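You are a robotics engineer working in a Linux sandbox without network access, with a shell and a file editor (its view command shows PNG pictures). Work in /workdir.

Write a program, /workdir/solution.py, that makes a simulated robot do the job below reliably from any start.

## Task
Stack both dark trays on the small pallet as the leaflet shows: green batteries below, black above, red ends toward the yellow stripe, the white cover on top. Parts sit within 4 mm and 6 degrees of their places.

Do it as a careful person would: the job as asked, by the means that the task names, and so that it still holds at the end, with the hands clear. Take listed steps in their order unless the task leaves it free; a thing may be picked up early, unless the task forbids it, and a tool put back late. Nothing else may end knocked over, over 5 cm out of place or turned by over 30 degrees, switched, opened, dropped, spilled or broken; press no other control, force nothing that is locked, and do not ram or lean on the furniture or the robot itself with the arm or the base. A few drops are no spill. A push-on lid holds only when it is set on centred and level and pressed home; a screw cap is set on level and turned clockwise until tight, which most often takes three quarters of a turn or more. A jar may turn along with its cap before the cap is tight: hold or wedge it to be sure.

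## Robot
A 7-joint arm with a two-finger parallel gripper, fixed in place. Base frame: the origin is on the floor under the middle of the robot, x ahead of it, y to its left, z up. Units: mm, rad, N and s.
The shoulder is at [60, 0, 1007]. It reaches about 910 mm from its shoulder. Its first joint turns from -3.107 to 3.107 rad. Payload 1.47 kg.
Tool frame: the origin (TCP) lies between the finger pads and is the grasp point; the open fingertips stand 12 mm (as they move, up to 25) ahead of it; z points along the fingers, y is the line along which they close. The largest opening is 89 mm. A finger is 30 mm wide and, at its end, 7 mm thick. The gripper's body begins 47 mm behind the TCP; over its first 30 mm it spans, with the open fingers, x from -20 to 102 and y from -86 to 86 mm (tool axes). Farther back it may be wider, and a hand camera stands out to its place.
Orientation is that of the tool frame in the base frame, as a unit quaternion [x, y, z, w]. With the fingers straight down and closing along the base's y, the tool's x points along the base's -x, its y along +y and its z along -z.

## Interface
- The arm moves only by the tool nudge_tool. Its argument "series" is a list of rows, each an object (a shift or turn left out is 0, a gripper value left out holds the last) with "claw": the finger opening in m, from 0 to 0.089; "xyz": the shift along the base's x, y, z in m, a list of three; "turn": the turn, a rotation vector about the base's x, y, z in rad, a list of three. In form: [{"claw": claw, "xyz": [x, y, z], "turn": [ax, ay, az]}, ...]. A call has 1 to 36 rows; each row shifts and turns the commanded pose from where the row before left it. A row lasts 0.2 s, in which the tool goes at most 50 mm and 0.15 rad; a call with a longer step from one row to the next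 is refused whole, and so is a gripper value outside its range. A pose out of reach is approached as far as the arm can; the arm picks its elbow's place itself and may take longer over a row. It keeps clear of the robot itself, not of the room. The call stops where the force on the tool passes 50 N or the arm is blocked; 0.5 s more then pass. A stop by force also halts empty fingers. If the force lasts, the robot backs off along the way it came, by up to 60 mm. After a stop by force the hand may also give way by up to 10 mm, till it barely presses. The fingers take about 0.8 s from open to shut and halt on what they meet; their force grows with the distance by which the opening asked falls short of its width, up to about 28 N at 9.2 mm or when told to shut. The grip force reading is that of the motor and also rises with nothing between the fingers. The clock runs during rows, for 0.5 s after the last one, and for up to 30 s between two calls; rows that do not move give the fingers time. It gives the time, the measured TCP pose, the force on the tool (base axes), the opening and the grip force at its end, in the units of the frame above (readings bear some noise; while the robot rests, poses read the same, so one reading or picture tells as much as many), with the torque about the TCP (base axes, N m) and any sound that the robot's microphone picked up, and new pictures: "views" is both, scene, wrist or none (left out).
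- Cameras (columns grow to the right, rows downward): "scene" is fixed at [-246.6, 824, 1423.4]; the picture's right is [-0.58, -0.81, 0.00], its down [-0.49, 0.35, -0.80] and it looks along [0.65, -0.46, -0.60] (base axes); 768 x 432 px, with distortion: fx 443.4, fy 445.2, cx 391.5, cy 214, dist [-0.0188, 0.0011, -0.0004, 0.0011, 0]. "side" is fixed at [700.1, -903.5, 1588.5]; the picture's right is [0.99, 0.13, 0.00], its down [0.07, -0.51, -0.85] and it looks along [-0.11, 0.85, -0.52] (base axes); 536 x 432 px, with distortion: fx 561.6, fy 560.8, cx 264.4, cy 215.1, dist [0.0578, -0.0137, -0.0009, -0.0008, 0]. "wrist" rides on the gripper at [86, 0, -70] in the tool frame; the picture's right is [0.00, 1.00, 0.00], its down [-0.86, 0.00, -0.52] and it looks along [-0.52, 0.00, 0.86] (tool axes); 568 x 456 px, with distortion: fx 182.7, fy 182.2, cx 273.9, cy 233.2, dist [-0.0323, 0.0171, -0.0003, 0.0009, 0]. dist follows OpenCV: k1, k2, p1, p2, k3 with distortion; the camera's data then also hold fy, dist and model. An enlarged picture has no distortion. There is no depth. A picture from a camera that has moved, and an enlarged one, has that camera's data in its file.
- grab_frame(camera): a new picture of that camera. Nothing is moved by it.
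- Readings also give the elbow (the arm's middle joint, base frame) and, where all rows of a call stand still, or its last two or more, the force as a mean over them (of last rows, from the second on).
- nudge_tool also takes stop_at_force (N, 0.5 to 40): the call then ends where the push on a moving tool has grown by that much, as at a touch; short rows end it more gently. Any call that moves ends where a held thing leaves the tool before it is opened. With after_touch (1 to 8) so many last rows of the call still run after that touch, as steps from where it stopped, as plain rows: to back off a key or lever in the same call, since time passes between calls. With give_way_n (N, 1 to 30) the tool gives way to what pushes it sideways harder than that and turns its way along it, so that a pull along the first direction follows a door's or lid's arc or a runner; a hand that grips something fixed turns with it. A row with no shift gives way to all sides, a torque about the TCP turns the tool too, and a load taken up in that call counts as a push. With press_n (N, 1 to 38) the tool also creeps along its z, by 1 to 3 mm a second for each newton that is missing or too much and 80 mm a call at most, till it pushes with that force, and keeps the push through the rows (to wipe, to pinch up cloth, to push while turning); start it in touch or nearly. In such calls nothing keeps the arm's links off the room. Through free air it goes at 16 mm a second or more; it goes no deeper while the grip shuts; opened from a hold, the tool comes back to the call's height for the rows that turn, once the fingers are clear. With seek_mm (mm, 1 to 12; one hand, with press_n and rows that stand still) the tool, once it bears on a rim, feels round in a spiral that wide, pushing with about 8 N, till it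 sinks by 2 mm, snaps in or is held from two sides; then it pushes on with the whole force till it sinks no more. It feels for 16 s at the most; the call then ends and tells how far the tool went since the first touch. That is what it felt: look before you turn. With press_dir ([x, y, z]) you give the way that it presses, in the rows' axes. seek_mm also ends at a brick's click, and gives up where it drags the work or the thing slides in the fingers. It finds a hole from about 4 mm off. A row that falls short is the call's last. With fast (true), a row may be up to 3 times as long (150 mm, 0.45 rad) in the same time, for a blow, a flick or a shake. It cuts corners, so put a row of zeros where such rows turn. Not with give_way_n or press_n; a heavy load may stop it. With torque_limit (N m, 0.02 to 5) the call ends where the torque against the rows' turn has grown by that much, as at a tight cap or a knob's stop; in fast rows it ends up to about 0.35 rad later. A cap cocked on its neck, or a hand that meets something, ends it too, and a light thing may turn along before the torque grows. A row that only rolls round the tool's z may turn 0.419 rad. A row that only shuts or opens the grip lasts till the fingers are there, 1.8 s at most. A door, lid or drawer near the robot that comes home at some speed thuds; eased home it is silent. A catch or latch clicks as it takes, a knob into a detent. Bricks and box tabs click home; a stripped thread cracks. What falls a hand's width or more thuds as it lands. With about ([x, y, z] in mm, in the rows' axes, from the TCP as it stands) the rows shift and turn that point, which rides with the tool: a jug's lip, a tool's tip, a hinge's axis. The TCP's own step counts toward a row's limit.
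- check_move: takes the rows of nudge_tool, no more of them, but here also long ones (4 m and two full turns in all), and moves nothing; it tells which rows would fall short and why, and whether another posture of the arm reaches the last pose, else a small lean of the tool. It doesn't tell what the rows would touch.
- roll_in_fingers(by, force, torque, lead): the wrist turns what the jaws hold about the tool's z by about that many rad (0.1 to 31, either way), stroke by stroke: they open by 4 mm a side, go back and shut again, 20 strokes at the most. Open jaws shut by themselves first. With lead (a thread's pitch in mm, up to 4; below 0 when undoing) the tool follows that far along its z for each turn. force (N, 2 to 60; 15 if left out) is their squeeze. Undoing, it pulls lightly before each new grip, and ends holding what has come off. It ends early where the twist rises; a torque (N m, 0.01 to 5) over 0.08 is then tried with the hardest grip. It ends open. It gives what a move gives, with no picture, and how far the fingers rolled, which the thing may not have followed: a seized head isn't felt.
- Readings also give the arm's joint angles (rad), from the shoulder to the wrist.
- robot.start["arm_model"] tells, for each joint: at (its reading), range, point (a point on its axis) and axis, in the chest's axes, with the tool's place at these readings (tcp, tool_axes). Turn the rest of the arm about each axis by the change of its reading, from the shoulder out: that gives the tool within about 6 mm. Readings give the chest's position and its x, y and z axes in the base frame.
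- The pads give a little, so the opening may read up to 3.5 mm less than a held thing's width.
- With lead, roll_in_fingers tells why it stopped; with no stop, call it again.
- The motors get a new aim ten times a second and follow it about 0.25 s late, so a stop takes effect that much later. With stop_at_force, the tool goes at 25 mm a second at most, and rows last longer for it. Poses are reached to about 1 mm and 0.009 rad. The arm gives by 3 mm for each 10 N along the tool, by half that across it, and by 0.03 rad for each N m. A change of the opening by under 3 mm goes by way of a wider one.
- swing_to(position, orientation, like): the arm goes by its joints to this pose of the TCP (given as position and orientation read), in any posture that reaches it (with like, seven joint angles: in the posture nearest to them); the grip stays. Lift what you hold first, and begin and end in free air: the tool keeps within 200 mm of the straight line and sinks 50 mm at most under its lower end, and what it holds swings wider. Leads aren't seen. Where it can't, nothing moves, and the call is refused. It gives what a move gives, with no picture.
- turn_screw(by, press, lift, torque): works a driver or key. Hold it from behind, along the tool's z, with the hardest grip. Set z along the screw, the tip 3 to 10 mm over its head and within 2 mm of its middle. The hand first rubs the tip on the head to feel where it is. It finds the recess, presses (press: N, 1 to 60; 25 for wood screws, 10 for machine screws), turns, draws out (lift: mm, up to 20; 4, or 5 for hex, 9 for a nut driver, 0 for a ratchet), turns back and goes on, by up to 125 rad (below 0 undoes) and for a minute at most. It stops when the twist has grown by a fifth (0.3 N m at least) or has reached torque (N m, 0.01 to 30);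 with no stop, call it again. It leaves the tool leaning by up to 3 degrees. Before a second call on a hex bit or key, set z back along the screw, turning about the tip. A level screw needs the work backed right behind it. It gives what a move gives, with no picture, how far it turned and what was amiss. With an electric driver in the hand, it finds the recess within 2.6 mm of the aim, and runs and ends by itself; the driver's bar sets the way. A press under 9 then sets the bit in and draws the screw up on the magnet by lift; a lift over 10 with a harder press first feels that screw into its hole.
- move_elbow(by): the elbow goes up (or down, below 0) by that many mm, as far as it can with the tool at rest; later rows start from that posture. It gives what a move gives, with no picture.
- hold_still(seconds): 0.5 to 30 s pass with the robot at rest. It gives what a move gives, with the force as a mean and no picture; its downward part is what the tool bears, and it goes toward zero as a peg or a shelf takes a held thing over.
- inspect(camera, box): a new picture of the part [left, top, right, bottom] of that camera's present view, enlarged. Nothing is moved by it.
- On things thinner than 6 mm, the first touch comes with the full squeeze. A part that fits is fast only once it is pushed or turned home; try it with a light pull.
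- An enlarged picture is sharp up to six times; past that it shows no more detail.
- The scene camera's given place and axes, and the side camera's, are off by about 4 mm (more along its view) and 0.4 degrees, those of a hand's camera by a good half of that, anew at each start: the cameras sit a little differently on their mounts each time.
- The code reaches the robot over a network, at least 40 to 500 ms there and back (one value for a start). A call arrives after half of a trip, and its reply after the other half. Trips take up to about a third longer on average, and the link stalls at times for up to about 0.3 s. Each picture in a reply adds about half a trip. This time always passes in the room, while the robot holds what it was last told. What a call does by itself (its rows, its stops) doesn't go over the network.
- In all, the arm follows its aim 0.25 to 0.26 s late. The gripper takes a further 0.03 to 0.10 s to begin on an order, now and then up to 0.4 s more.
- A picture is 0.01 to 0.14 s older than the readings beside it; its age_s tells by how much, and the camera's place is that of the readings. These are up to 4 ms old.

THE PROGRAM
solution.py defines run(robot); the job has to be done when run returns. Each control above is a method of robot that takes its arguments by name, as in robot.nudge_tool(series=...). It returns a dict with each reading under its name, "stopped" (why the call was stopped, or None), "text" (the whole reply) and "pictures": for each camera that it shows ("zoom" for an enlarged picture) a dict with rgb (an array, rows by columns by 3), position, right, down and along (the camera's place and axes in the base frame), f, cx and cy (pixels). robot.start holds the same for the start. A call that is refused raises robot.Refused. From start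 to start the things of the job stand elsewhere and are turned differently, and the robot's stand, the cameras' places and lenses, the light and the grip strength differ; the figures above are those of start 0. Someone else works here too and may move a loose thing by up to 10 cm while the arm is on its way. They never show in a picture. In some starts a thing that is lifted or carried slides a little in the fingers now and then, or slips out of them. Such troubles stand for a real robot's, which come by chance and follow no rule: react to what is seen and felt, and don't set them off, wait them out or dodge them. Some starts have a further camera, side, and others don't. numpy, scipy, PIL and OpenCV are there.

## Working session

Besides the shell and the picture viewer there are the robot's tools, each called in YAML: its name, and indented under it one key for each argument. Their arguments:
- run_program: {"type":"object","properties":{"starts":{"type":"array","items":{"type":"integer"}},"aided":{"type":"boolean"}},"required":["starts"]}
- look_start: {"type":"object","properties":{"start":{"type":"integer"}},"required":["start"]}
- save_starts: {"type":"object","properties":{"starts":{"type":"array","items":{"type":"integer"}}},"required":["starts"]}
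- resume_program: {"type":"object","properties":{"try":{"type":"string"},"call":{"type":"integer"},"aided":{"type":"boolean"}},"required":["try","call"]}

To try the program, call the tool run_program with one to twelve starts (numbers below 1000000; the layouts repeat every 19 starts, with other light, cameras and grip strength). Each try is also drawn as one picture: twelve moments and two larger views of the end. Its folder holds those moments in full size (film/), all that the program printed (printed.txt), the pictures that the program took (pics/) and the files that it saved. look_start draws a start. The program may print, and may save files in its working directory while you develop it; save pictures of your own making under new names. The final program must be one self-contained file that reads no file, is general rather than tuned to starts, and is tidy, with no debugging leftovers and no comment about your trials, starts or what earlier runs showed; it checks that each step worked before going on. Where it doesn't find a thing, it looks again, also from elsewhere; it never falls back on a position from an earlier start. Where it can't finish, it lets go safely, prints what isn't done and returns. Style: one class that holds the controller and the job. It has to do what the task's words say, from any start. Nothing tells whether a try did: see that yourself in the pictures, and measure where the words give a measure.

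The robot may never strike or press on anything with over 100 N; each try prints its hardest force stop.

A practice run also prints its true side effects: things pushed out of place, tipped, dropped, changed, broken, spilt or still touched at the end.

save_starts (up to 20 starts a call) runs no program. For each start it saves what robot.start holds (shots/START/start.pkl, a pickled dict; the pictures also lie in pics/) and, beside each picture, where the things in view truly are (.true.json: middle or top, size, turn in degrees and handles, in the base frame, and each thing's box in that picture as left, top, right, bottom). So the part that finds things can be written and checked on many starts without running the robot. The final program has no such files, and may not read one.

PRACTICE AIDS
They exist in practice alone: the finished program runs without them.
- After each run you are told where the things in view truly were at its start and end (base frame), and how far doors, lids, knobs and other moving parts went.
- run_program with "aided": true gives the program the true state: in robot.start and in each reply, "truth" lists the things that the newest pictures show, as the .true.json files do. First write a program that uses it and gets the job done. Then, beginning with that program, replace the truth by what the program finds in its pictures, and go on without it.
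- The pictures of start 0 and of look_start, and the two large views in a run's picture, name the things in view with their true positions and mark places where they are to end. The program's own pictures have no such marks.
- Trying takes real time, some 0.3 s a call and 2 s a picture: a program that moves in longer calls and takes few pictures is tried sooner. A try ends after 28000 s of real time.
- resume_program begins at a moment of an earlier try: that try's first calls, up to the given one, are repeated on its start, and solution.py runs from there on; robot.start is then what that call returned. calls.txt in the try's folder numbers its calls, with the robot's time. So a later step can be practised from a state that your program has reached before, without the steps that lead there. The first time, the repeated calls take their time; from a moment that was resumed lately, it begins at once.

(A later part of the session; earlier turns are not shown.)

```bash
cd /workdir; ls; ls dev src runs; cat src/a_geometry.py
```

```text
dev
pics
runs
shots
solution.py
src
start0
v
dev:
base.py
dims.py
kin.py
lay.py
m1.py
m2.py
mont.py
runs
shots
t_pal.py
tri.py
v
vis0.py

runs:
002_start0
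003_start17
004_start17
005_start17
006_start17

src:
a_geometry.py
b_vision.py
"""Stack two trays of batteries and a cover on the pallet, in the leaflet's order.

Units are mm, rad and N. A pose is a 4 x 4 matrix in the robot's base frame. A thing's
own frame has its origin in the middle of its underside, x along its length and z up.
A battery's red end lies toward -x, the pallet's yellow stripe toward -y.
"""
from functools import lru_cache
from itertools import product
from types import SimpleNamespace as Record

import cv2
import numpy as np
from numpy.linalg import inv, norm
from scipy.spatial.transform import Rotation

X, Y, Z = np.eye(3)
DEG = np.pi / 180


# ---------------------------------------------------------------- poses

def turn(vector):
    return Rotation.from_rotvec(vector).as_matrix()


def turn_between(start, end):
    """The rotation vector (base axes) that takes one pose's axes to the other's."""
    return Rotation.from_matrix(end[:3, :3] @ start[:3, :3].T).as_rotvec()


def make_pose(axes=np.eye(3), place=(0, 0, 0)):
    pose = np.eye(4)
    pose[:3, :3], pose[:3, 3] = axes, place
    return pose


def level_pose(place, yaw=0.0):
    return make_pose(turn(yaw * Z), place)


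def shifted(pose, shift):
    return make_pose(pose[:3, :3], pose[:3, 3] + shift)


def apply(pose, points):
    return np.asarray(points) @ pose[:3, :3].T + pose[:3, 3]


def heading(vector):
    return np.arctan2(vector[1], vector[0])


def toward(angle):
    return np.array([np.cos(angle), np.sin(angle), 0.0])


def wrap(angle):
    return (angle + np.pi) % (2 * np.pi) - np.pi


def unit(vectors):
    return vectors / (norm(vectors, axis=-1, keepdims=True) + 1e-12)


def dots(a, b):
    return (a * b).sum(-1)


def fingers_down(yaw):
    """Tool axes with the fingers straight down and the camera's side toward yaw."""
    return turn(yaw * Z) @ np.diag([1.0, -1.0, -1.0])


# ---------------------------------------------------------------- shapes

BENCH, DARK, RIM, SHADE = (135, 137, 120), (52, 50, 49), (66, 64, 63), (33, 33, 33)
GREEN, DECK, YELLOW, RED = (60, 150, 62), (45, 125, 70), (200, 170, 45), (195, 60, 52)
WHITE, PAPER, METAL = (190, 178, 170), (200, 190, 170), (205, 195, 170)

DECK_HEIGHT = 40.3      # the pallet's deck over the bench
TRAY_PITCH = 73.7       # from one tray's underside to the next one's
POCKET_FLOOR = 12.2
POCKETS = (-75, -25, 25, 75)
LEAFLET_LEAN = 27 * DEG


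def make_shape(parts, step=3.0):
    """A shape of boxes (x range, y range, z range, colour, bevel), with points along their edges."""
    low = np.array([[min(r) for r in part[:3]] for part in parts], float)
    high = np.array([[max(r) for r in part[:3]] for part in parts], float)
    rows = []
    for lo, hi, part in zip(low, high, parts):
        for along, s, t in product(range(3), (-1, 1), (-1, 1)):
            count = int((hi[along] - lo[along] - 2 * part[4] - 1) / step)
            first, second = s * np.eye(3)[(along + 1) % 3], t * np.eye(3)[(along + 2) % 3]
            middle = (lo + hi) / 2 + (first + second) * (hi - lo) / 2
            rows += [np.r_[middle + (k - (count - 1) / 2) * step * np.eye(3)[along], first, second, part[4]]
                     for k in range(count)]
    rows = np.array(rows)
    corners = np.array(list(product(*zip(low.min(0), high.max(0)))))
    return Record(low=low, high=high, colour=np.array([part[3] for part in parts], float), corners=corners,
                  points=rows[:, :3], first=rows[:, 3:6], second=rows[:, 6:9], bevel=rows[:, 9])


def tray_parts():
    floor = POCKET_FLOOR
    parts = [((-110, 110), (-65, 65), (7.3, floor), DARK, .7)]
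    for s in (-1, 1):
        parts += [((-110, 110), (s * 61, s * 65), (floor, 40.2), DARK, .7),
                  ((s * 106, s * 110), (-65, 65), (floor, 34.3), DARK, .7)]
        for t in (-1, 1):
            parts += [((s * 84.3, s * 110), (t * 61, t * 65), (floor, 81), DARK, .7),
                      ((s * 106, s * 110), (t * 41.3, t * 65), (floor, 81), DARK, .7)]
        for x in POCKETS:
            parts += [((x + s * 15.4, x + s * 16.7), (-52.1, 52.1), (floor, 26), RIM, 0),
                      ((x - 16.7, x + 16.7), (s * 50.8, s * 52.1), (floor, 26), RIM, 0)]
    return parts


def pallet_parts():
    deck = DECK_HEIGHT
    parts = [((-129.5, 129.5), (-79.4, 79.4), (deck - 14, deck), DECK, 2),
             ((-98.5, 98.5), (-79.8, -70.7), (deck - 12, deck + .4), YELLOW, 0)]
    for s, t in product((-1, 1), repeat=2):
        parts += [((s * 86, s * 110.3), (t * 60.8, t * 65.3), (deck, deck + 7), DECK, .8),
                  ((s * 105.7, s * 110.3), (t * 41, t * 65.3), (deck, deck + 7), DECK, .8)]
    return parts


def battery_parts(colour):
    return [((-47.4, 47.4), (-11.6, 11.6), (0, 45), colour, 1),
            ((-48, 48), (-12.4, 12.4), (45, 52.6), colour, .8),
            ((-27.2, 27), (-11.5, 11.5), (52.6, 57.6), colour, 1),
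            ((-46.8, -28.1), (-10.7, 10.7), (52.6, 58), RED, 1),
            ((29.5, 44.8), (-6, 6), (52.6, 55), SHADE, .5),
            ((31.2, 44.1), (-2.4, 2.4), (55, 57.4), METAL, .3)]


SHAPES = {
    'tray': make_shape(tray_parts(), 4),
    'pallet': make_shape(pallet_parts()),
    'green': make_shape(battery_parts(GREEN), 2),
    'black': make_shape(battery_parts(DARK), 2),
    'cover': make_shape([((-109.8, 109.8), (-64.8, 64.8), (9.7, 12.2), WHITE, .7),
                         ((-44.3, 44.3), (-8.1, 8.1), (12.2, 38), WHITE, 2.5)]),
    'leaflet': make_shape([((-210, 210), (0, 3), (0, 297), PAPER, 0)], 6),
}


def fingertip(opening):
    """How far the fingertips stand ahead of the TCP; the fingers swing on links."""
    return np.sqrt(53.2 ** 2 - (opening / 2 - 10) ** 2) - 28.2


@lru_cache(maxsize=None)
def hand_shape(opening, margin=0.0):
    """The gripper, its camera and the wrist, in the tool frame."""
    tip, half = fingertip(opening), opening / 2
    boxes = [((-24, 24), (-50, 50), (-80, -47)), ((-52, 36), (-52, 52), (-140, -72)),
             ((-48, 48), (-48, 48), (-290, -140))]
    if not margin:
        boxes += [((68, 103), (-14, 14), (-90, -54)), ((30, 70), (-8, 8), (-115, -78))]
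    for s in (-1, 1):
        boxes += [((-15, 15), (s * half, s * (half + 7)), (tip - 40, tip - 2)),
                  ((-13, 13), (s * half, s * (half + 7)), (tip - 5, tip)),
                  ((-8, 8), (s * half, s * (half + 13)), (tip - 40, tip - 9)),
                  ((-5, 5), (s * half, s * (half + 13)), (tip - 12, tip - 6.5)),
                  ((-16, 16), (s * (half - 2), s * (half + 17)), (tip - 53, tip - 40)),
                  ((-16, 16), (s * max(half - 25, 0), s * (half + 30)), (tip - 80, tip - 51)),
                  ((-8, 8), (s * half, s * (half + 43)), (tip - 90, tip - 57))]
    return make_shape([[(min(r) - margin, max(r) + margin) for r in box] + [SHADE, 0] for box in boxes], 5)


def cast(shape, pose, origin, rays):
    """How far each ray goes to the shape, and the shaded colour of the face that it meets."""
    origin, rays = (origin - pose[:3, 3]) @ pose[:3, :3], rays @ pose[:3, :3]
    scale = (1 / np.where(abs(rays) < 1e-9, 1e-9, rays)).astype(np.float32)
    a, b = (shape.low - origin).astype(np.float32), (shape.high - origin).astype(np.float32)
    spans = [(np.outer(scale[:, k], a[:, k]), np.outer(scale[:, k], b[:, k])) for k in range(3)]
    near = np.array([np.minimum(*span) for span in spans])
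    enter, leave = near.max(0), np.min([np.maximum(*span) for span in spans], 0)
    enter[(enter > leave) | (enter < 0)] = np.inf
    each, part = np.arange(len(rays)), enter.argmin(1)
    axis = near[:, each, part].argmax(0)
    upward = -np.sign(rays[each, axis]) * pose[2, axis]
    return enter[each, part], shape.colour[part] * (.5 + .5 * np.maximum(upward, -.3))[:, None]


def gap(shape, pose, other, other_pose, limit=30.0):
    """The distance between two shapes, up to the limit; 0 where they overlap."""
    least = limit
    for a, b, between in ((shape, other, inv(other_pose) @ pose), (other, shape, inv(pose) @ other_pose)):
        corners = apply(between, a.corners)
        if (corners.min(0) > b.corners[-1] + least).any() or (corners.max(0) < b.corners[0] - least).any():
            return least
        points = apply(between, a.points)
        points = points[((points > b.corners[0] - least) & (points < b.corners[-1] + least)).all(1)]
        if len(points):
            squares = sum(np.maximum(np.maximum(b.low[:, k] - points[:, k, None],
                                                points[:, k, None] - b.high[:, k]), 0) ** 2 for k in range(3))
            least = min(least, np.sqrt(squares.min()))
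    return least
```

```bash
cd /workdir; cat src/b_vision.py; cat dev/t_pal.py dev/lay.py dev/mont.py dev/tri.py dev/kin.py dev/base.py
```

```text
# ---------------------------------------------------------------- pictures

def camera_pose(picture):
    u, _, v = np.linalg.svd(np.c_[picture['right'], picture['down'], picture['along']])
    return make_pose(u @ v, picture['position'])


def make_view(picture, mount=np.eye(4), hand=None):
    """A picture with its camera, put right by mount; hand is the (shape, pose) that blocks the view."""
    rgb = np.asarray(picture['rgb'], np.float32)
    return Record(rgb=rgb, log=cv2.GaussianBlur(np.log(rgb + 20), (0, 0), .8), hand=hand, colours=None,
                  pose=camera_pose(picture) @ mount, size=np.array(rgb.shape[1::-1]),
                  focal=np.array([picture['f'], picture.get('fy', picture['f'])]),
                  centre=np.array([picture['cx'], picture['cy']]), dist=picture.get('dist'))


def project(view, points):
    local = (points - view.pose[:3, 3]) @ view.pose[:3, :3]
    depth = np.maximum(local[..., 2], 1)
    x, y = local[..., 0] / depth, local[..., 1] / depth
    if view.dist is not None:
        k1, k2, p1, p2, k3 = view.dist
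        r = x * x + y * y
        capped = np.minimum(r, 5)
        gain = 1 + capped * (k1 + capped * (k2 + capped * k3))
        x, y = (x * gain + 2 * p1 * x * y + p2 * (r + 2 * x * x),
                y * gain + 2 * p2 * x * y + p1 * (r + 2 * y * y))
    return np.stack([x, y], -1) * view.focal + view.centre


def ramp(values, zero, one):
    return np.clip((values - zero) / (one - zero), 0, 1)


COLOURS = ('red', 'green', 'yellow', 'dark', 'pale', 'bright', 'bench', 'shown')


def colour_maps(view):
    """For each of COLOURS a map of how well each pixel belongs to it, judged against the bench's colour."""
    if view.colours is None:
        rgb = cv2.GaussianBlur(view.rgb, (0, 0), .6) + 4
        shown = np.ones(rgb.shape[:2], np.uint8)
        if view.hand:
            shape, pose = view.hand
            for low, high in zip(shape.low, shape.high):
                outline = project(view, apply(pose, list(product(*np.linspace(low, high, 5).T))))
                cv2.fillConvexPoly(shown, cv2.convexHull(outline.clip(-3000, 3000).astype(np.int32)), 0)
        r, g, b = rgb.transpose(2, 0, 1)
        tint = np.log(g * g / (r * b)) / 2
        plain = (shown > 0) & (g > 70) & (tint > .04) & (tint < .13) & (abs(np.log(r / b) - .13) < .17)
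        r, g, b = (rgb / (np.median(rgb[plain], 0) if plain.sum() > 2000 else BENCH)).transpose(2, 0, 1)
        tint, light = np.log(g * g / (r * b)) / 2, (r + g + b) / 3
        maps = dict(red=ramp(r / np.maximum(g, b), 1.35, 1.8),
                    green=ramp(g / np.maximum(r, b), 1.1, 1.25),
                    yellow=ramp(np.minimum(r, 1.2 * g) / b, 1.6, 2.2) * ramp(g / r, 1.3, 1.1),
                    dark=ramp(np.maximum(np.maximum(r, g), b), .68, .52) * ramp(tint, .3, .15),
                    pale=ramp(tint, -.03, -.06) * ramp(light, .75, .95) * ramp(tint, -.25, -.18),
                    bright=ramp(light, .7, 1.1) * ramp(abs(tint), .3, .15),
                    bench=ramp(abs(tint), .05, .025) * ramp(light, .45, .6), shown=shown)
        view.colours = np.pad(np.array([maps[name] * shown for name in COLOURS], np.float32),
                              ((0, 0), (1, 1), (1, 1)))
    return view.colours


def colour_at(view, colour, points):
    pixels = np.clip(project(view, points) + 1.5, 0, view.size + 1).astype(int)
    return colour_maps(view)[colour, pixels[..., 1], pixels[..., 0]]


# ---------------------------------------------------------------- finding things by their colours

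def patch(xs, ys, z, colour, weight, under=None, count=(6, 4)):
    """Points of a pattern; with under, a point counts only where its whole column has the colour."""
    places = list(product(np.linspace(*xs, count[0]), np.linspace(*ys, count[1])))
    return [(x, y, z, x, y, z if under is None else under, COLOURS.index(colour), weight / len(places))
            for x, y in places]


def frame(x, y, z, colour, weight, under=None, count=(8, 5)):
    """The same, round a rectangle."""
    return (patch((-x, x), (-y, y), z, colour, weight / 2, under, (count[0], 2)) +
            patch((-x, x), (-.8 * y, .8 * y), z, colour, weight / 2, under, (2, count[1])))


def make_pattern(points, turns, step, rest=np.eye(4), period=2 * np.pi):
    """A pattern whose first patch anchors the search; rest is the thing's pose on a level place."""
    rows = np.array(points)
    colour = rows[:, 6].astype(int)
    anchor = rows[:np.argmax(np.r_[(rows[:, 6:] != rows[0, 6:]).any(1), True])]
    return Record(top=rows[:, :3], bottom=rows[:, 3:6], colour=colour, weight=rows[:, 7], step=step, rest=rest,
                  anchor=anchor[:, :3].mean(0), yaws=np.arange(turns) * period / turns)


def battery_pattern(body):
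    return make_pattern(patch((-43, -32), (-6, 6), 58, 'red', .3, count=(3, 3)) +
                        patch((-22, 24), (-8, 8), 57, body, .3, count=(6, 3)) +
                        patch((-20, 44), (-9, 9), 51, 'bench', -.3, count=(6, 2)) +
                        patch((34, 41), (0, 0), 57, 'bright', .15, count=(3, 1)) +
                        frame(55, 19, 54, 'bench', .25) + frame(45, 9, 3, 'bench', -.3) +
                        patch((-37, -37), (-17, 17), 58, 'red', -.2, count=(1, 2)), 60, 3)


def leaflet_pattern():
    rest = make_pose(turn(-LEAFLET_LEAN * X))
    rows = np.array(patch((-150, 150), (40, 120), 0, 'bench', -.001) +
                    patch((-203, 203), (7, 7), 0, 'pale', .4, count=(14, 1)) +
                    patch((-203, 203), (30, 200), 0, 'pale', .6, count=(2, 8)) +
                    patch((-200, 200), (-9, -9), 0, 'pale', -.4, count=(14, 1)) +
                    patch((-220, 220), (30, 200), 0, 'pale', -.4, count=(2, 8)))[24:]
    rows[:, :3] = rows[:, 3:6] = apply(rest, rows[:, [0, 2, 1]])
    return make_pattern(rows, 120, 10, rest)


PATTERNS = {
    'pallet': [make_pattern(patch((-90, 90), (-75, -75), 41, 'yellow', .4, count=(9, 1)) +
                            frame(120, 60, 40, 'green', .3) + patch((-90, 90), (-40, 40), 40, 'green', .3) +
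                            frame(140, 90, 40, 'green', -.5, under=20) +
                            patch((-108, 108), (-75, -75), 41, 'yellow', -.1, count=(2, 1)), 90, 5)],
    'tray': [make_pattern(patch((-80, 80), (-40, 40), 20, 'dark', .3) +
                          frame(104, 59, 33, 'dark', .5, under=10) +
                          patch((-107, 107), (-62, 62), 75, 'dark', .2, under=45, count=(2, 2)) +
                          frame(119, 74, 33, 'dark', -.6, under=8), 36, 8, period=np.pi)],
    'cover': [make_pattern(patch((-80, 80), (-40, 40), 12, 'pale', .4) + frame(104, 59, 12, 'pale', .6) +
                           frame(117, 72, 12, 'pale', -.7), 36, 8, period=np.pi)],
    'green': [battery_pattern('green')],
    'black': [battery_pattern('dark')],
    'leaflet': [leaflet_pattern()],
}


def pattern_scores(view, pattern, anchors, yaw):
    axes = turn(yaw * Z)
    places = (anchors - axes @ pattern.anchor)[:, None].astype(np.float32)
    values = colour_at(view, pattern.colour, places + pattern.top @ axes.T)
    column = (pattern.top != pattern.bottom).any(1)
    if column.any():
        below = colour_at(view, pattern.colour[column], places + pattern.bottom[column] @ axes.T)
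        values[:, column] = np.minimum(values[:, column], below)
    return values @ pattern.weight


def match_pattern(view, pattern, centre, radius, least=.5, most=6):
    """Poses within the radius of centre, and on its level, where the pattern's colours fit; best first."""
    span = radius + norm(pattern.anchor[:2])
    line = np.arange(-span, span, pattern.step)
    grid = np.stack(np.meshgrid(line, line, [pattern.anchor[2]], indexing='ij'), -1)[:, :, 0] + centre
    window = (5, 5) if pattern.step == 8 else (1, 1)
    anchors = grid[cv2.blur(colour_at(view, pattern.colour[0], grid), window) > .6]
    if not len(anchors):
        return []
    scores = np.array([pattern_scores(view, pattern, anchors, yaw) for yaw in pattern.yaws])
    yaws, scores = pattern.yaws[scores.argmax(0)], scores.max(0)
    nearby = np.array(list(product(range(-2, 3), range(-2, 3), [0]))) * pattern.step / 3
    found = []
    while scores.max() > least - .1 and len(found) < most:
        best = scores.argmax()
        scores[norm(anchors - anchors[best], axis=1) < 6 * pattern.step] = -1
        fine_yaws = yaws[best] + np.arange(-2, 3) * pattern.yaws[1] / 3
        fine = np.array([pattern_scores(view, pattern, anchors[best] + nearby, yaw) for yaw in fine_yaws])
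        k, j = np.nonzero(fine > fine.max() - .01)
        yaw = fine_yaws[k].mean()
        place = anchors[best] + nearby[j].mean(0) - turn(yaw * Z) @ pattern.anchor
        if fine.max() > least and norm(place - centre) < radius:
            found.append((fine.max(), level_pose(place, yaw) @ pattern.rest))
    return sorted(found, key=lambda match: -match[0])


# ---------------------------------------------------------------- fitting a shape to its edges

def visible_edges(view, shape, pose, others):
    """The shape's edge points that show in the view, with the change of colour expected across them."""
    eye, axes = view.pose[:3, 3], pose[:3, :3]
    points, first, second = apply(pose, shape.points), shape.first @ axes.T, shape.second @ axes.T
    rays, pixels = unit(points - eye), project(view, points)
    facing = np.array([dots(first, rays) < 0, dots(second, rays) < 0])
    keep = facing.any(0) & ((pixels > 4) & (pixels < view.size - 5)).all(1)
    points, first, second, rays, bevel = (a[keep] for a in (points, first, second, rays, shape.bevel))
    outline = ~facing.all(0)[keep]
    along = np.cross(first, second)
    across = unit(np.cross(along, rays))
    across *= np.where(dots(across, first + second) < 0, -1, 1)[:, None]
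    probes = unit(np.vstack([points, points + .4 * across, points - .4 * across]) - eye)
    depth, colour = np.full(len(probes), np.inf), np.tile(np.array(BENCH, float), (len(probes), 1))
    for body, body_pose in [(shape, pose)] + others + ([view.hand] if view.hand else []):
        reach, shade = cast(body, body_pose, eye, probes)
        nearer = reach < depth
        depth[nearer], colour[nearer] = reach[nearer], shade[nearer]
    depth, colour = depth.reshape(3, -1), np.log(colour + 20).reshape(3, -1, 3)
    contrast, distance = colour[1] - colour[2], norm(points - eye, axis=1)
    keep = (depth[0] > distance - .3) & (depth[1] > distance - 2) & (norm(contrast, axis=1) > .1)
    share = np.where(outline, dots(across, first) < dots(across, second), .5)[:, None]
    points = points - bevel[:, None] * (share * first + (1 - share) * second)
    return Record(points=apply(inv(pose), points[keep]), along=along[keep] @ axes, across=across[keep] @ axes,
                  contrast=unit(contrast[keep]),
                  weight=(np.minimum(norm(contrast, axis=1) / .6, 1) * np.where(outline, 1, .4))[keep])


def edge_profiles(view, edges, pose, reach):
    """How strongly the picture shows each edge at 25 offsets across it, from -reach to reach."""
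    points = apply(pose, edges.points)
    pixels = project(view, points)
    slopes = np.stack([project(view, points + .1 * axis) - pixels for axis in np.eye(3)], 2) * 10
    along = unit(np.einsum('nij,nj->ni', slopes, edges.along @ pose[:3, :3].T))
    across = np.c_[-along[:, 1], along[:, 0]]
    direction = np.einsum('ni,nij->nj', across, slopes)
    side = np.sign(dots(direction, edges.across @ pose[:3, :3].T))[:, None]
    scale = norm(direction, axis=1)
    spacing = np.maximum(reach * scale / 12, .25)
    line = pixels[:, None] + (np.arange(-12, 13) * spacing[:, None])[..., None] * (across * side)[:, None]
    half = (across * side * np.maximum(spacing * .7, 1)[:, None])[:, None]
    change = sum(sign * cv2.remap(view.log, (line + sign * half + shift * along[:, None]).astype(np.float32),
                                  None, cv2.INTER_LINEAR, borderMode=cv2.BORDER_REPLICATE)
                 for sign in (-1, 1) for shift in (-1, 1)) / 2
    return Record(points=points, direction=unit(direction * side), spacing=spacing / scale, pixel=1 / scale,
                  strength=np.einsum('nkc,nc->nk', change, edges.contrast))


def edge_offsets(profiles):
    """Where each edge lies in its profile (mm), and how sure that is."""
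    strength, each = profiles.strength, np.arange(len(profiles.strength))
    peak = (strength * np.exp(-.5 * (np.arange(-12, 13) / 10) ** 2)).argmax(1).clip(1, 23)
    a, b, c = strength[each, peak - 1], strength[each, peak], strength[each, peak + 1]
    good = (b > .03) & (b >= a - .1 * b) & (b >= c - .1 * b)
    fine = np.clip(.5 * (a - c) / np.minimum(a - 2 * b + c, -1e-6), -1, 1)
    return (peak - 12 + fine) * profiles.spacing, np.where(good, b / (abs(b) + .12), 0)


def motion_slopes(profiles, frame_pose):
    """How far each edge moves for a shift along, or a turn about, the axes of a frame."""
    axes, arms = frame_pose[:3, :3], profiles.points - frame_pose[:3, 3]
    return np.c_[profiles.direction @ axes, np.cross(arms, profiles.direction) @ axes]


def motion(step):
    return make_pose(turn(step[3:]), step[:3])


def fit_pose(views, shape, pose, slack, others=(), pivot=None):
    """Fit a shape to the pictures' edges. Returns its pose and the share of its edges that were found.

    slack is how far the first guess may be off: three shifts and three turns in the frame pivot.
    """
    pivot = make_pose(place=pose[:3, 3]) if pivot is None else pivot
    slack, guess, total = np.maximum(slack, 1e-6), pose, np.zeros(6)
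    random = np.random.default_rng(0)
    lever = norm(apply(pose, shape.corners) - pivot[:3, 3], axis=1).max()
    widest = max(slack[:3].max(), .7 * lever * slack[3:].max())
    support = 0.0
    searches = [share for share in (1, .45, .2) if share * widest > 1.2]
    for stage, size in enumerate(searches + [2.0, 1.5, 1.2, 1.0]):
        if stage <= len(searches):
            sets = [(view, visible_edges(view, shape, pose, list(others))) for view in views]
            sets = [(view, edges) for view, edges in sets if len(edges.points) > 8]
            if not sets:
                return guess, 0.0
            weight = np.concatenate([edges.weight for _, edges in sets])
        reach = 1.6 * size * widest if stage < len(searches) else size
        each = [vars(edge_profiles(view, edges, pose, reach)) for view, edges in sets]
        profiles = Record(**{key: np.concatenate([one[key] for one in each]) for key in each[0]})
        slopes = motion_slopes(profiles, pivot)
        if stage < len(searches):
            some = random.permutation(len(weight))[:500]
            steps = np.vstack([np.zeros(6), random.uniform(-1, 1, (3000, 6)) * slack * size])
            cells = np.rint(steps @ (slopes / profiles.spacing[:, None])[some].T).clip(-13, 13).astype(int) + 13
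            votes = profiles.strength[some].clip(0)
            votes = np.pad(votes / (votes + .15) * weight[some, None], ((0, 0), (1, 1)))
            step = steps[votes[np.arange(len(some)), cells].sum(1).argmax()]
        else:
            offsets, sure = edge_offsets(profiles)
            tolerance = np.maximum(size / 2.5, .6 * profiles.pixel)
            step = np.zeros(6)
            for _ in range(3):
                trust = weight * sure / (1 + ((offsets - slopes @ step) / tolerance) ** 2) ** 2
                step = np.linalg.solve(slopes.T @ (slopes * trust[:, None]) + np.diag(slack ** -2),
                                       slopes.T @ (trust * offsets) - total * slack ** -2)
            support = weight @ ((sure > .3) & (abs(offsets - slopes @ step) < 1.5 * tolerance)) / weight.sum()
        total = total + step
        pose = pivot @ motion(total) @ inv(pivot) @ guess
    return pose, support


def fit_mount(views, shape, pose):
    """Fit a shape at rest together with the error in the hand camera's mounting, which it puts right."""
    mount = np.eye(4)
    stiffness = np.diag(np.r_[1e-3, 1e-3, 1e-3, 1e9, 1e9, 1, .02, .02, .02, 2e3, 2e3, 2e3])
    for reach in (7, 6, 5, 4, 3, 2, 1.5, 1.2, 1.2, 1.2):
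        pivot, normal, pull = make_pose(place=pose[:3, 3]), stiffness.copy(), np.zeros(12)
        for view in views:
            edges = visible_edges(view, shape, pose, [])
            if len(edges.points) > 8:
                profiles = edge_profiles(view, edges, pose, reach)
                offsets, sure = edge_offsets(profiles)
                slopes = np.c_[motion_slopes(profiles, pivot), -motion_slopes(profiles, view.pose)]
                trust = edges.weight * sure / (1 + (2.5 * offsets / reach) ** 2) ** 2
                normal += slopes.T @ (slopes * trust[:, None])
                pull += slopes.T @ (trust * offsets)
        step = np.linalg.solve(normal, pull)
        pose, mount = pivot @ motion(step[:6]) @ inv(pivot) @ pose, mount @ motion(step[6:])
        for view in views:
            view.pose = view.pose @ motion(step[6:])
    return pose, mount


import pickle,time,sys
exec(open('../src/a_geometry.py').read()+open('../src/b_vision.py').read())
np.set_printoptions(precision=1,suppress=True)
for s in range(19):
    st=pickle.load(open(f'shots/{s}/start.pkl','rb')); o=''
    for c in ('scene','side'):
        v=make_view(st['pictures'][c]); t=time.time()
        m=match_pattern(v,PATTERNS['pallet'][0],np.array([60,0,740.]),900,.3)
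        o+=f' {c} {time.time()-t:.1f}s '+' '.join(f'{a:.2f} {p[:2,3]} {heading(p[:3,0])/DEG:.0f}' for a,p in m)
    print(s,o)
import json,pickle,numpy as np
def things(s):
    st=pickle.load(open(f'shots/{s}/start.pkl','rb')); th={}
    for c in st['pictures']:
        for t in json.load(open(f'shots/{s}/pics/000_{c}.true.json'))['things']: th[(t['name'],tuple(t['centre']))]=t
    return list(th.values())
def outline(t):
    a,b=t['size'][0]/2,t['size'][1]/2; u=np.linspace(-1,1,60); P=np.vstack([np.c_[u*a,0*u+b],np.c_[u*a,0*u-b],np.c_[0*u+a,u*b],np.c_[0*u-a,u*b]])
    y=np.radians(t['yaw']); return P@np.array([[np.cos(y),np.sin(y)],[-np.sin(y),np.cos(y)]])+t['centre'][:2]
if __name__=='__main__':
  from scipy.spatial.distance import cdist
  for s in range(19):
    T=things(s); o=''
    for t in T:
        x,y=t['centre'][0]-60,t['centre'][1]; d=np.hypot(x,y); phi=abs((t['yaw']-np.degrees(np.arctan2(y,x))+90)%180-90)
        if 'tray' in t['name'] or d>700 or d<310: o+=f" {t['name'].split()[-1]} d{d:.0f} phi{phi:.0f};"
    g=sorted((round(cdist(outline(a),outline(b)).min()),a['name'].split()[-1],b['name'].split()[-1]) for i,a in enumerate(T) for b in T[:i])
    print(s,o,g[:3])
import cv2,numpy as np,sys
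def mont(ims,cols):
    h=max(i.shape[0] for i in ims); w=max(i.shape[1] for i in ims)
    rows=(len(ims)+cols-1)//cols
    out=np.zeros((rows*h,cols*w,3),np.uint8)
    for k,i in enumerate(ims):
        out[k//cols*h:k//cols*h+i.shape[0],k%cols*w:k%cols*w+i.shape[1]]=i
    return out
if __name__=='__main__':
    cv2.imwrite(sys.argv[1],mont([cv2.imread(p) for p in sys.argv[3:]],int(sys.argv[2])))
import json,cv2,numpy as np,glob
from base import *
def load(run,n):
    p=glob.glob(f'{run}/pics/{n:03d}_*.png')[0]
    c={k:(np.array(v) if isinstance(v,list) else v) for k,v in json.load(open(p[:-3]+'json')).items()}
    c['rgb']=cv2.imread(p)[:,:,::-1].copy(); return c
def ray(c,uv):
    if 'dist' in c:
        K=np.array([[c['f'],0,c['cx']],[0,c['fy'],c['cy']],[0,0,1]]); x,y=cv2.undistortPoints(np.array([[uv]],float),K,c['dist']).ravel()
    else: x,y=(uv[0]-c['cx'])/c['f'],(uv[1]-c['cy'])/c['f']
    d=c['along']+x*c['right']+y*c['down']; return d/np.linalg.norm(d)
def tri(obs):
    A=np.zeros((3,3));b=np.zeros(3)
    for c,uv in obs:
        d=ray(c,uv);M=np.eye(3)-np.outer(d,d);A+=M;b+=M@c['position']
    X=np.linalg.solve(A,b); return X,max(np.linalg.norm(np.cross(X-c['position'],ray(c,uv))) for c,uv in obs)
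import numpy as np,pickle
from scipy.spatial.transform import Rotation as Rot
def rv(v): return Rot.from_rotvec(v).as_matrix()
class Arm:
    def __init__(s,st):
        m=st['arm_model']; s.at=np.array(m['at']); s.rng=np.array(m['range']); C=np.array(st['chest position'])
        s.p=np.array(m['point'])+C; s.a=np.array(m['axis']); s.a/=np.linalg.norm(s.a,axis=1)[:,None]
        s.tcp=np.array(m['tcp'])+C; s.R=np.array(m['tool_axes']).T
    def fk(s,q):
        R=np.eye(3); t=np.zeros(3); P=[];A=[]
        for i in range(7):
            P.append(R@s.p[i]+t); A.append(R@s.a[i])
            Ri=rv(s.a[i]*(q[i]-s.at[i])); t=t+R@(s.p[i]-Ri@s.p[i]); R=R@Ri
        return R@s.tcp+t,R@s.R,np.array(P),np.array(A)
if __name__=='__main__':
    np.set_printoptions(precision=3,suppress=True)
    for k in (0,2,7):
        st=pickle.load(open(f'shots/{k}/start.pkl','rb'))
        a=Arm(st); p,R,P,A=a.fk(np.zeros(7)); print(p,R,P,A,a.rng,sep='\n')
import numpy as np,cv2,pickle,time
from scipy.spatial.transform import Rotation as Rot
def rv(v): return Rot.from_rotvec(v).as_matrix()
def down(yaw):
    c,s=np.cos(yaw),np.sin(yaw); return np.array([[c,s,0],[s,-c,0],[0,0,-1.]])
def proj(cam,P):
    d=np.atleast_2d(P)-cam['position']; z=d@cam['along']; x=d@cam['right']/z; y=d@cam['down']/z
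    if 'dist' in cam:
        k1,k2,p1,p2,k3=cam['dist']; r=x*x+y*y; g=1+r*(k1+r*(k2+r*k3))
        x,y=x*g+2*p1*x*y+p2*(r+2*x*x),y*g+p1*(r+2*y*y)+2*p2*x*y
    return np.c_[cam['f']*x+cam['cx'],cam.get('fy',cam['f'])*y+cam['cy']]
class B:
    def __init__(s,robot):
        s.r=robot; s.set(robot.start); s.log=[]
        s.w0=robot.start['pictures']['wrist']
        R=s.R; w=s.w0
        s.cp=R.T@(w['position']-s.p); s.cR=R.T@np.c_[w['right'],w['down'],w['along']]
    def set(s,o):
        s.o=o; s.p=np.array(o['position'],float); s.R=Rot.from_quat(o['orientation']).as_matrix(); return o
    def move(s,p=None,R=None,claw=None,step=40,turn=0.13,hold=0,**k):
        p=s.p if p is None else np.array(p,float); R=s.R if R is None else R
        d=p-s.p; w=Rot.from_matrix(R@s.R.T).as_rotvec()
        n=int(max(1,np.ceil(np.linalg.norm(d)/step),np.ceil(np.linalg.norm(w)/turn)))
        row={'xyz':list(d/n/1000),'turn':list(w/n)}
        if claw is not None: row['claw']=claw/1000
        rows=[row]*n+[{'xyz':[0,0,0]}]*hold
        while rows:
            o=s.set(s.r.nudge_tool(series=rows[:36],**k)); rows=rows[36:]
            if o['stopped']: print('stopped',o['stopped']); break
        return o
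    def swing(s,p,R,like=None):
        k={} if like is None else {'like':list(like)}
        return s.set(s.r.swing_to(position=list(map(float,p)),orientation=list(Rot.from_matrix(R).as_quat()),**k))
    def wcam(s):
        c=dict(s.w0); A=s.R@s.cR; c.update(position=s.p+s.R@s.cp,right=A[:,0],down=A[:,1],along=A[:,2]); return c
    def zoom(s,pts,name='wrist',pad=4):
        c=s.wcam() if name=='wrist' else s.r.start['pictures'][name]
        uv=proj(c,pts); h,w=c['rgb'].shape[:2]
        lo=np.maximum(uv.min(0)-pad,0); hi=np.minimum(uv.max(0)+pad,[w,h])
        o=s.r.inspect(camera=name,box=[int(lo[0]),int(lo[1]),int(hi[0]),int(hi[1])]); return o['pictures']['zoom']
def box(c,size,yaw):
    g=np.array([[i,j,k] for i in(-.5,.5) for j in(-.5,.5) for k in(-.5,.5)])*size
    return g@rv([0,0,yaw]).T+c
```

View /workdir/start0/pics/000_scene.png

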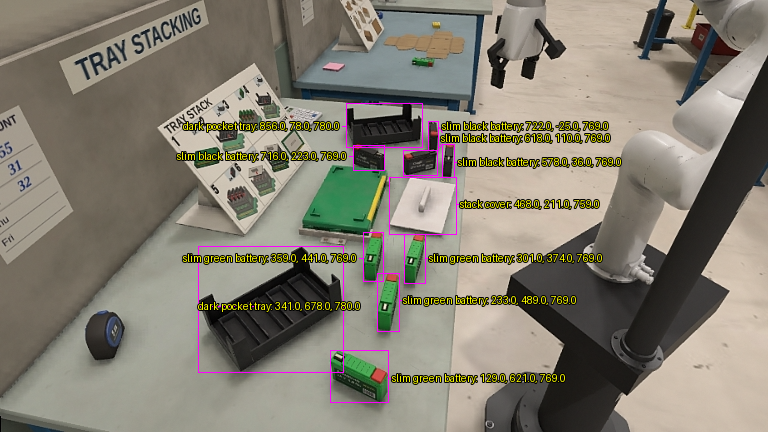

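```bash
cd /workdir; ls runs/003_start17/pics | head -150 | tr '\n' ' '; python3 dev/mont.py v/m.png 3 runs/003_start17/pics/007_wrist.png runs/003_start17/pics/055_wrist.png runs/003_start17/pics/057_wrist.png runs/003_start17/pics/059_wrist.png runs/005_start17/pics/039_wrist.png runs/005_start17/pics/053_wrist.png; cat shots/0/pics/000_scene.true.json | head -c 1500; echo; cat runs/003_start17/pics/007_wrist.json; cat solution.py
```

```text
000_scene.json 000_scene.png 000_side.json 000_side.png 000_wrist.json 000_wrist.png 002_zoom.json 002_zoom.png 003_zoom.json 003_zoom.png 004_zoom.json 004_zoom.png 005_zoom.json 005_zoom.png 006_zoom.json 006_zoom.png 007_wrist.json 007_wrist.png 010_zoom.json 010_zoom.png 011_zoom.json 011_zoom.png 012_zoom.json 012_zoom.png 013_zoom.json 013_zoom.png 014_zoom.json 014_zoom.png 017_zoom.json 017_zoom.png 018_zoom.json 018_zoom.png 019_zoom.json 019_zoom.png 020_zoom.json 020_zoom.png 021_zoom.json 021_zoom.png 024_zoom.json 024_zoom.png 026_zoom.json 026_zoom.png 027_zoom.json 027_zoom.png 028_zoom.json 028_zoom.png 029_zoom.json 029_zoom.png 030_zoom.json 030_zoom.png 033_zoom.json 033_zoom.png 034_zoom.json 034_zoom.png 035_zoom.json 035_zoom.png 036_zoom.json 036_zoom.png 037_zoom.json 037_zoom.png 040_zoom.json 040_zoom.png 042_zoom.json 042_zoom.png 044_zoom.json 044_zoom.png 047_zoom.json 047_zoom.png 049_zoom.json 049_zoom.png 052_zoom.json 052_zoom.png 054_zoom.json 054_zoom.png 055_wrist.json 055_wrist.png 056_wrist.json 056_wrist.png 058_wrist.json 058_wrist.png 059_wrist.json 059_wrist.png 060_wrist.json 060_wrist.png {"time_s": 0.0, "things": [{"name": "dark pocket tray", "centre": [341.0, 678.0, 780.0], "size": [220.0, 130.0, 81.0], "yaw": 97.0, "tilt": 0, "foot_top_z": [740.0, 821.0], "box": [198, 246, 343, 372]},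 {"name": "slim green battery", "centre": [301.0, 374.0, 769.0], "size": [96.0, 25.0, 58.0], "yaw": 130.0, "tilt": 0, "foot_top_z": [740.0, 798.0], "box": [404, 234, 425, 283]}, {"name": "slim green battery", "centre": [129.0, 621.0, 769.0], "size": [96.0, 25.0, 58.0], "yaw": 27.0, "tilt": 0, "foot_top_z": [740.0, 798.0], "box": [330, 350, 388, 402]}, {"name": "slim green battery", "centre": [233.0, 489.0, 769.0], "size": [96.0, 25.0, 58.0], "yaw": 135.0, "tilt": 0, "foot_top_z": [740.0, 798.0], "box": [377, 273, 399, 331]}, {"name": "slim green battery", "centre": [359.0, 441.0, 769.0], "size": [96.0, 25.0, 58.0], "yaw": 136.0, "tilt": 0, "foot_top_z": [740.0, 798.0], "box": [363, 232, 383, 281]}, {"name": "dark pocket tray", "centre": [856.0, 78.0, 780.0], "size": [220.0, 130.0, 81.0], "yaw": -111.0, "tilt": 0, "foot_top_z": [740.0, 821.0], "box": [346, 103, 422, 147]}, {"name": "slim black battery", "centre": [618.0, 110.0, 769.0], "size": [96.0, 25.0, 58.0], "yaw": -102.0, "tilt": 0, "foot_top_z": [740.0, 798.0], "box": [403, 150, 437, 175]}, {"name": "slim black battery", "centre": [716.0, 223.0, 769.0], "size": [96.0, 25.0, 58.0], "yaw": -159.0, "tilt": 0, "foot_top_z": [740.0, 798.0], "box": [353, 145, 384, 170]}, {"name": "slim black battery", "centre": [722.0, -25.0, 7
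{"position": [553.7, -273.6, 1080.1], "right": [-0.0009, -1.0, 0.0041], "down": [-0.8577, 0.0028, 0.5141], "along": [-0.5141, -0.0031, -0.8577], "f": 182.7, "cx": 273.9, "cy": 233.2, "fy": 182.2, "dist": [-0.0323, 0.0171, -0.0003, 0.0009, 0], "model": "radial", "age_s": 0.019}import numpy as np,cv2,pickle,time
from scipy.spatial.transform import Rotation as Rot
def rv(v): return Rot.from_rotvec(v).as_matrix()
def down(yaw):
    c,s=np.cos(yaw),np.sin(yaw); return np.array([[c,s,0],[s,-c,0],[0,0,-1.]])
def proj(cam,P):
    d=np.atleast_2d(P)-cam['position']; z=d@cam['along']; x=d@cam['right']/z; y=d@cam['down']/z
    if 'dist' in cam:
        k1,k2,p1,p2,k3=cam['dist']; r=x*x+y*y; g=1+r*(k1+r*(k2+r*k3))
        x,y=x*g+2*p1*x*y+p2*(r+2*x*x),y*g+p1*(r+2*y*y)+2*p2*x*y
    return np.c_[cam['f']*x+cam['cx'],cam.get('fy',cam['f'])*y+cam['cy']]
class B:
    def __init__(s,robot):
        s.r=robot; s.set(robot.start); s.log=[]
        s.w0=robot.start['pictures']['wrist']
        R=s.R; w=s.w0
        s.cp=R.T@(w['position']-s.p); s.cR=R.T@np.c_[w['right'],w['down'],w['along']]
    def set(s,o):
        s.o=o; s.p=np.array(o['position'],float); s.R=Rot.from_quat(o['orientation']).as_matrix(); return o
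    def move(s,p=None,R=None,claw=None,step=40,turn=0.13,hold=0,**k):
        p=s.p if p is None else np.array(p,float); R=s.R if R is None else R
        d=p-s.p; w=Rot.from_matrix(R@s.R.T).as_rotvec()
        n=int(max(1,np.ceil(np.linalg.norm(d)/step),np.ceil(np.linalg.norm(w)/turn)))
        row={'xyz':list(d/n/1000),'turn':list(w/n)}
        if claw is not None: row['claw']=claw/1000
        rows=[row]*n+[{'xyz':[0,0,0]}]*hold
        while rows:
            o=s.set(s.r.nudge_tool(series=rows[:36],**k)); rows=rows[36:]
            if o['stopped']: print('stopped',o['stopped']); break
        return o
    def swing(s,p,R,like=None):
        k={} if like is None else {'like':list(like)}
        return s.set(s.r.swing_to(position=list(map(float,p)),orientation=list(Rot.from_matrix(R).as_quat()),**k))
    def wcam(s):
        c=dict(s.w0); A=s.R@s.cR; c.update(position=s.p+s.R@s.cp,right=A[:,0],down=A[:,1],along=A[:,2]); return c
    def zoom(s,pts,name='wrist',pad=4):
        c=s.wcam() if name=='wrist' else s.r.start['pictures'][name]
        uv=proj(c,pts); h,w=c['rgb'].shape[:2]
        lo=np.maximum(uv.min(0)-pad,0); hi=np.minimum(uv.max(0)+pad,[w,h])
        o=s.r.inspect(camera=name,box=[int(lo[0]),int(lo[1]),int(hi[0]),int(hi[1])]); return o['pictures']['zoom']
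def box(c,size,yaw):
    g=np.array([[i,j,k] for i in(-.5,.5) for j in(-.5,.5) for k in(-.5,.5)])*size
    return g@rv([0,0,yaw]).T+c
def run(robot):
    b=B(robot); rad=np.radians
    np.set_printoptions(precision=1,suppress=True)
    cmd=[np.array([450,50,1000.]),down(0)]
    b.swing(*cmd)
    def err(tag): print(tag,'err',b.p-cmd[0],1000*Rot.from_matrix(b.R@cmd[1].T).as_rotvec(),b.o['clock'],b.o['stopped'] or '')
    def go(d,w=(0,0,0),n=1,hold=0,**k):
        d=np.array(d,float); w=np.array(w,float)
        b.set(robot.nudge_tool(series=[{'xyz':list(d/n/1000),'turn':list(w/n)}]*n+[{'xyz':[0,0,0]}]*hold,**k)); cmd[0]=cmd[0]+d; cmd[1]=rv(w)@cmd[1]; err(str(d)+str(w))
    err('swing'); go([0,0,0]); go([0,0,0],hold=5)
    go([100,0,0],n=3); go([0,0,0]); go([0,0,0],hold=5)
    for i in range(4): go([.5,0,0])
    for i in range(4): go([-.5,0,0])
    for i in range(3): go([0,1,0])
    for i in range(3): go([0,-1,0])
    for i in range(4): go([0,0,-10],n=2)
    for i in range(2): go([0,0,20],n=2)
    for i in range(3): go([0,0,-30],n=6); go([0,0,30],n=2)
    go([0,0,0],[0,0,1.2],n=3); go([0,0,0],hold=3); go([0,0,0],[0,0,-1.2],n=3);go([0,0,0],hold=3)
    go([-100,-300,0],n=7); go([0,0,0],hold=3)
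    print(robot.check_move(series=[{'xyz':[0.4,0,0]}]))
    print(robot.check_move(series=[{'xyz':[0.1,0,0]}]))
    print(robot.check_move(series=[{'xyz':[0,0,0],'turn':[0,0,4]}]))
    b.swing([200,-500,1000],down(rad(-100)))
    for w in (89,60,33,10):
        b.move(claw=w,hold=2,views='wrist')
        robot.inspect(camera='wrist',box=[270,240,450,400])
    b.move(claw=60)
    for nm in('side','scene'):
      for a in (np.pi,np.pi/2):
        sd=robot.start['pictures'][nm]
        p=np.array([480,-330,1080.]) if nm=='side' else np.array([380,250,1080.]); d=sd['position']-p; d/=np.linalg.norm(d)
        z=np.array([0,0,-1.]); z-=d*(z@d); z/=np.linalg.norm(z); R=np.c_[d,np.cross(z,d),z]@rv([0,0,a])
        try: b.swing(p,R)
        except robot.Refused as e: print(e); continue
        b.zoom(box(b.p-z*50,np.array([130,130,130]),0),nm); print(nm,b.o['position'],b.o['orientation'])
        b.zoom(box(b.p,np.array([50,50,50]),0),nm)[ WARN:0@0.066] global loadsave.cpp:275 findDecoder imread_('runs/003_start17/pics/057_wrist.png'): can't open/read file: check file path/integrity
Traceback (most recent call last):
  File "/workdir/dev/mont.py", line 10, in <module>
    cv2.imwrite(sys.argv[1],mont([cv2.imread(p) for p in sys.argv[3:]],int(sys.argv[2])))
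                            ~~~~^^^^^^^^^^^^^^^^^^^^^^^^^^^^^^^^^^^^^^^^^^^^^^^^^^^^^^^^
  File "/workdir/dev/mont.py", line 3, in mont
    h=max(i.shape[0] for i in ims); w=max(i.shape[1] for i in ims)
  File "/workdir/dev/mont.py", line 3, in <genexpr>
    h=max(i.shape[0] for i in ims); w=max(i.shape[1] for i in ims)
          ^^^^^^^
AttributeError: 'NoneType' object has no attribute 'shape'
```

View /workdir/v/m.png

```text
The path /workdir/v/m.png does not exist. Please provide a valid path.
```

```bash
cd /workdir; python3 dev/mont.py v/m.png 3 runs/003_start17/pics/007_wrist.png runs/003_start17/pics/055_wrist.png runs/003_start17/pics/058_wrist.png runs/003_start17/pics/059_wrist.png runs/005_start17/pics/039_wrist.png runs/005_start17/pics/053_wrist.png
```

```text
(no output)
```

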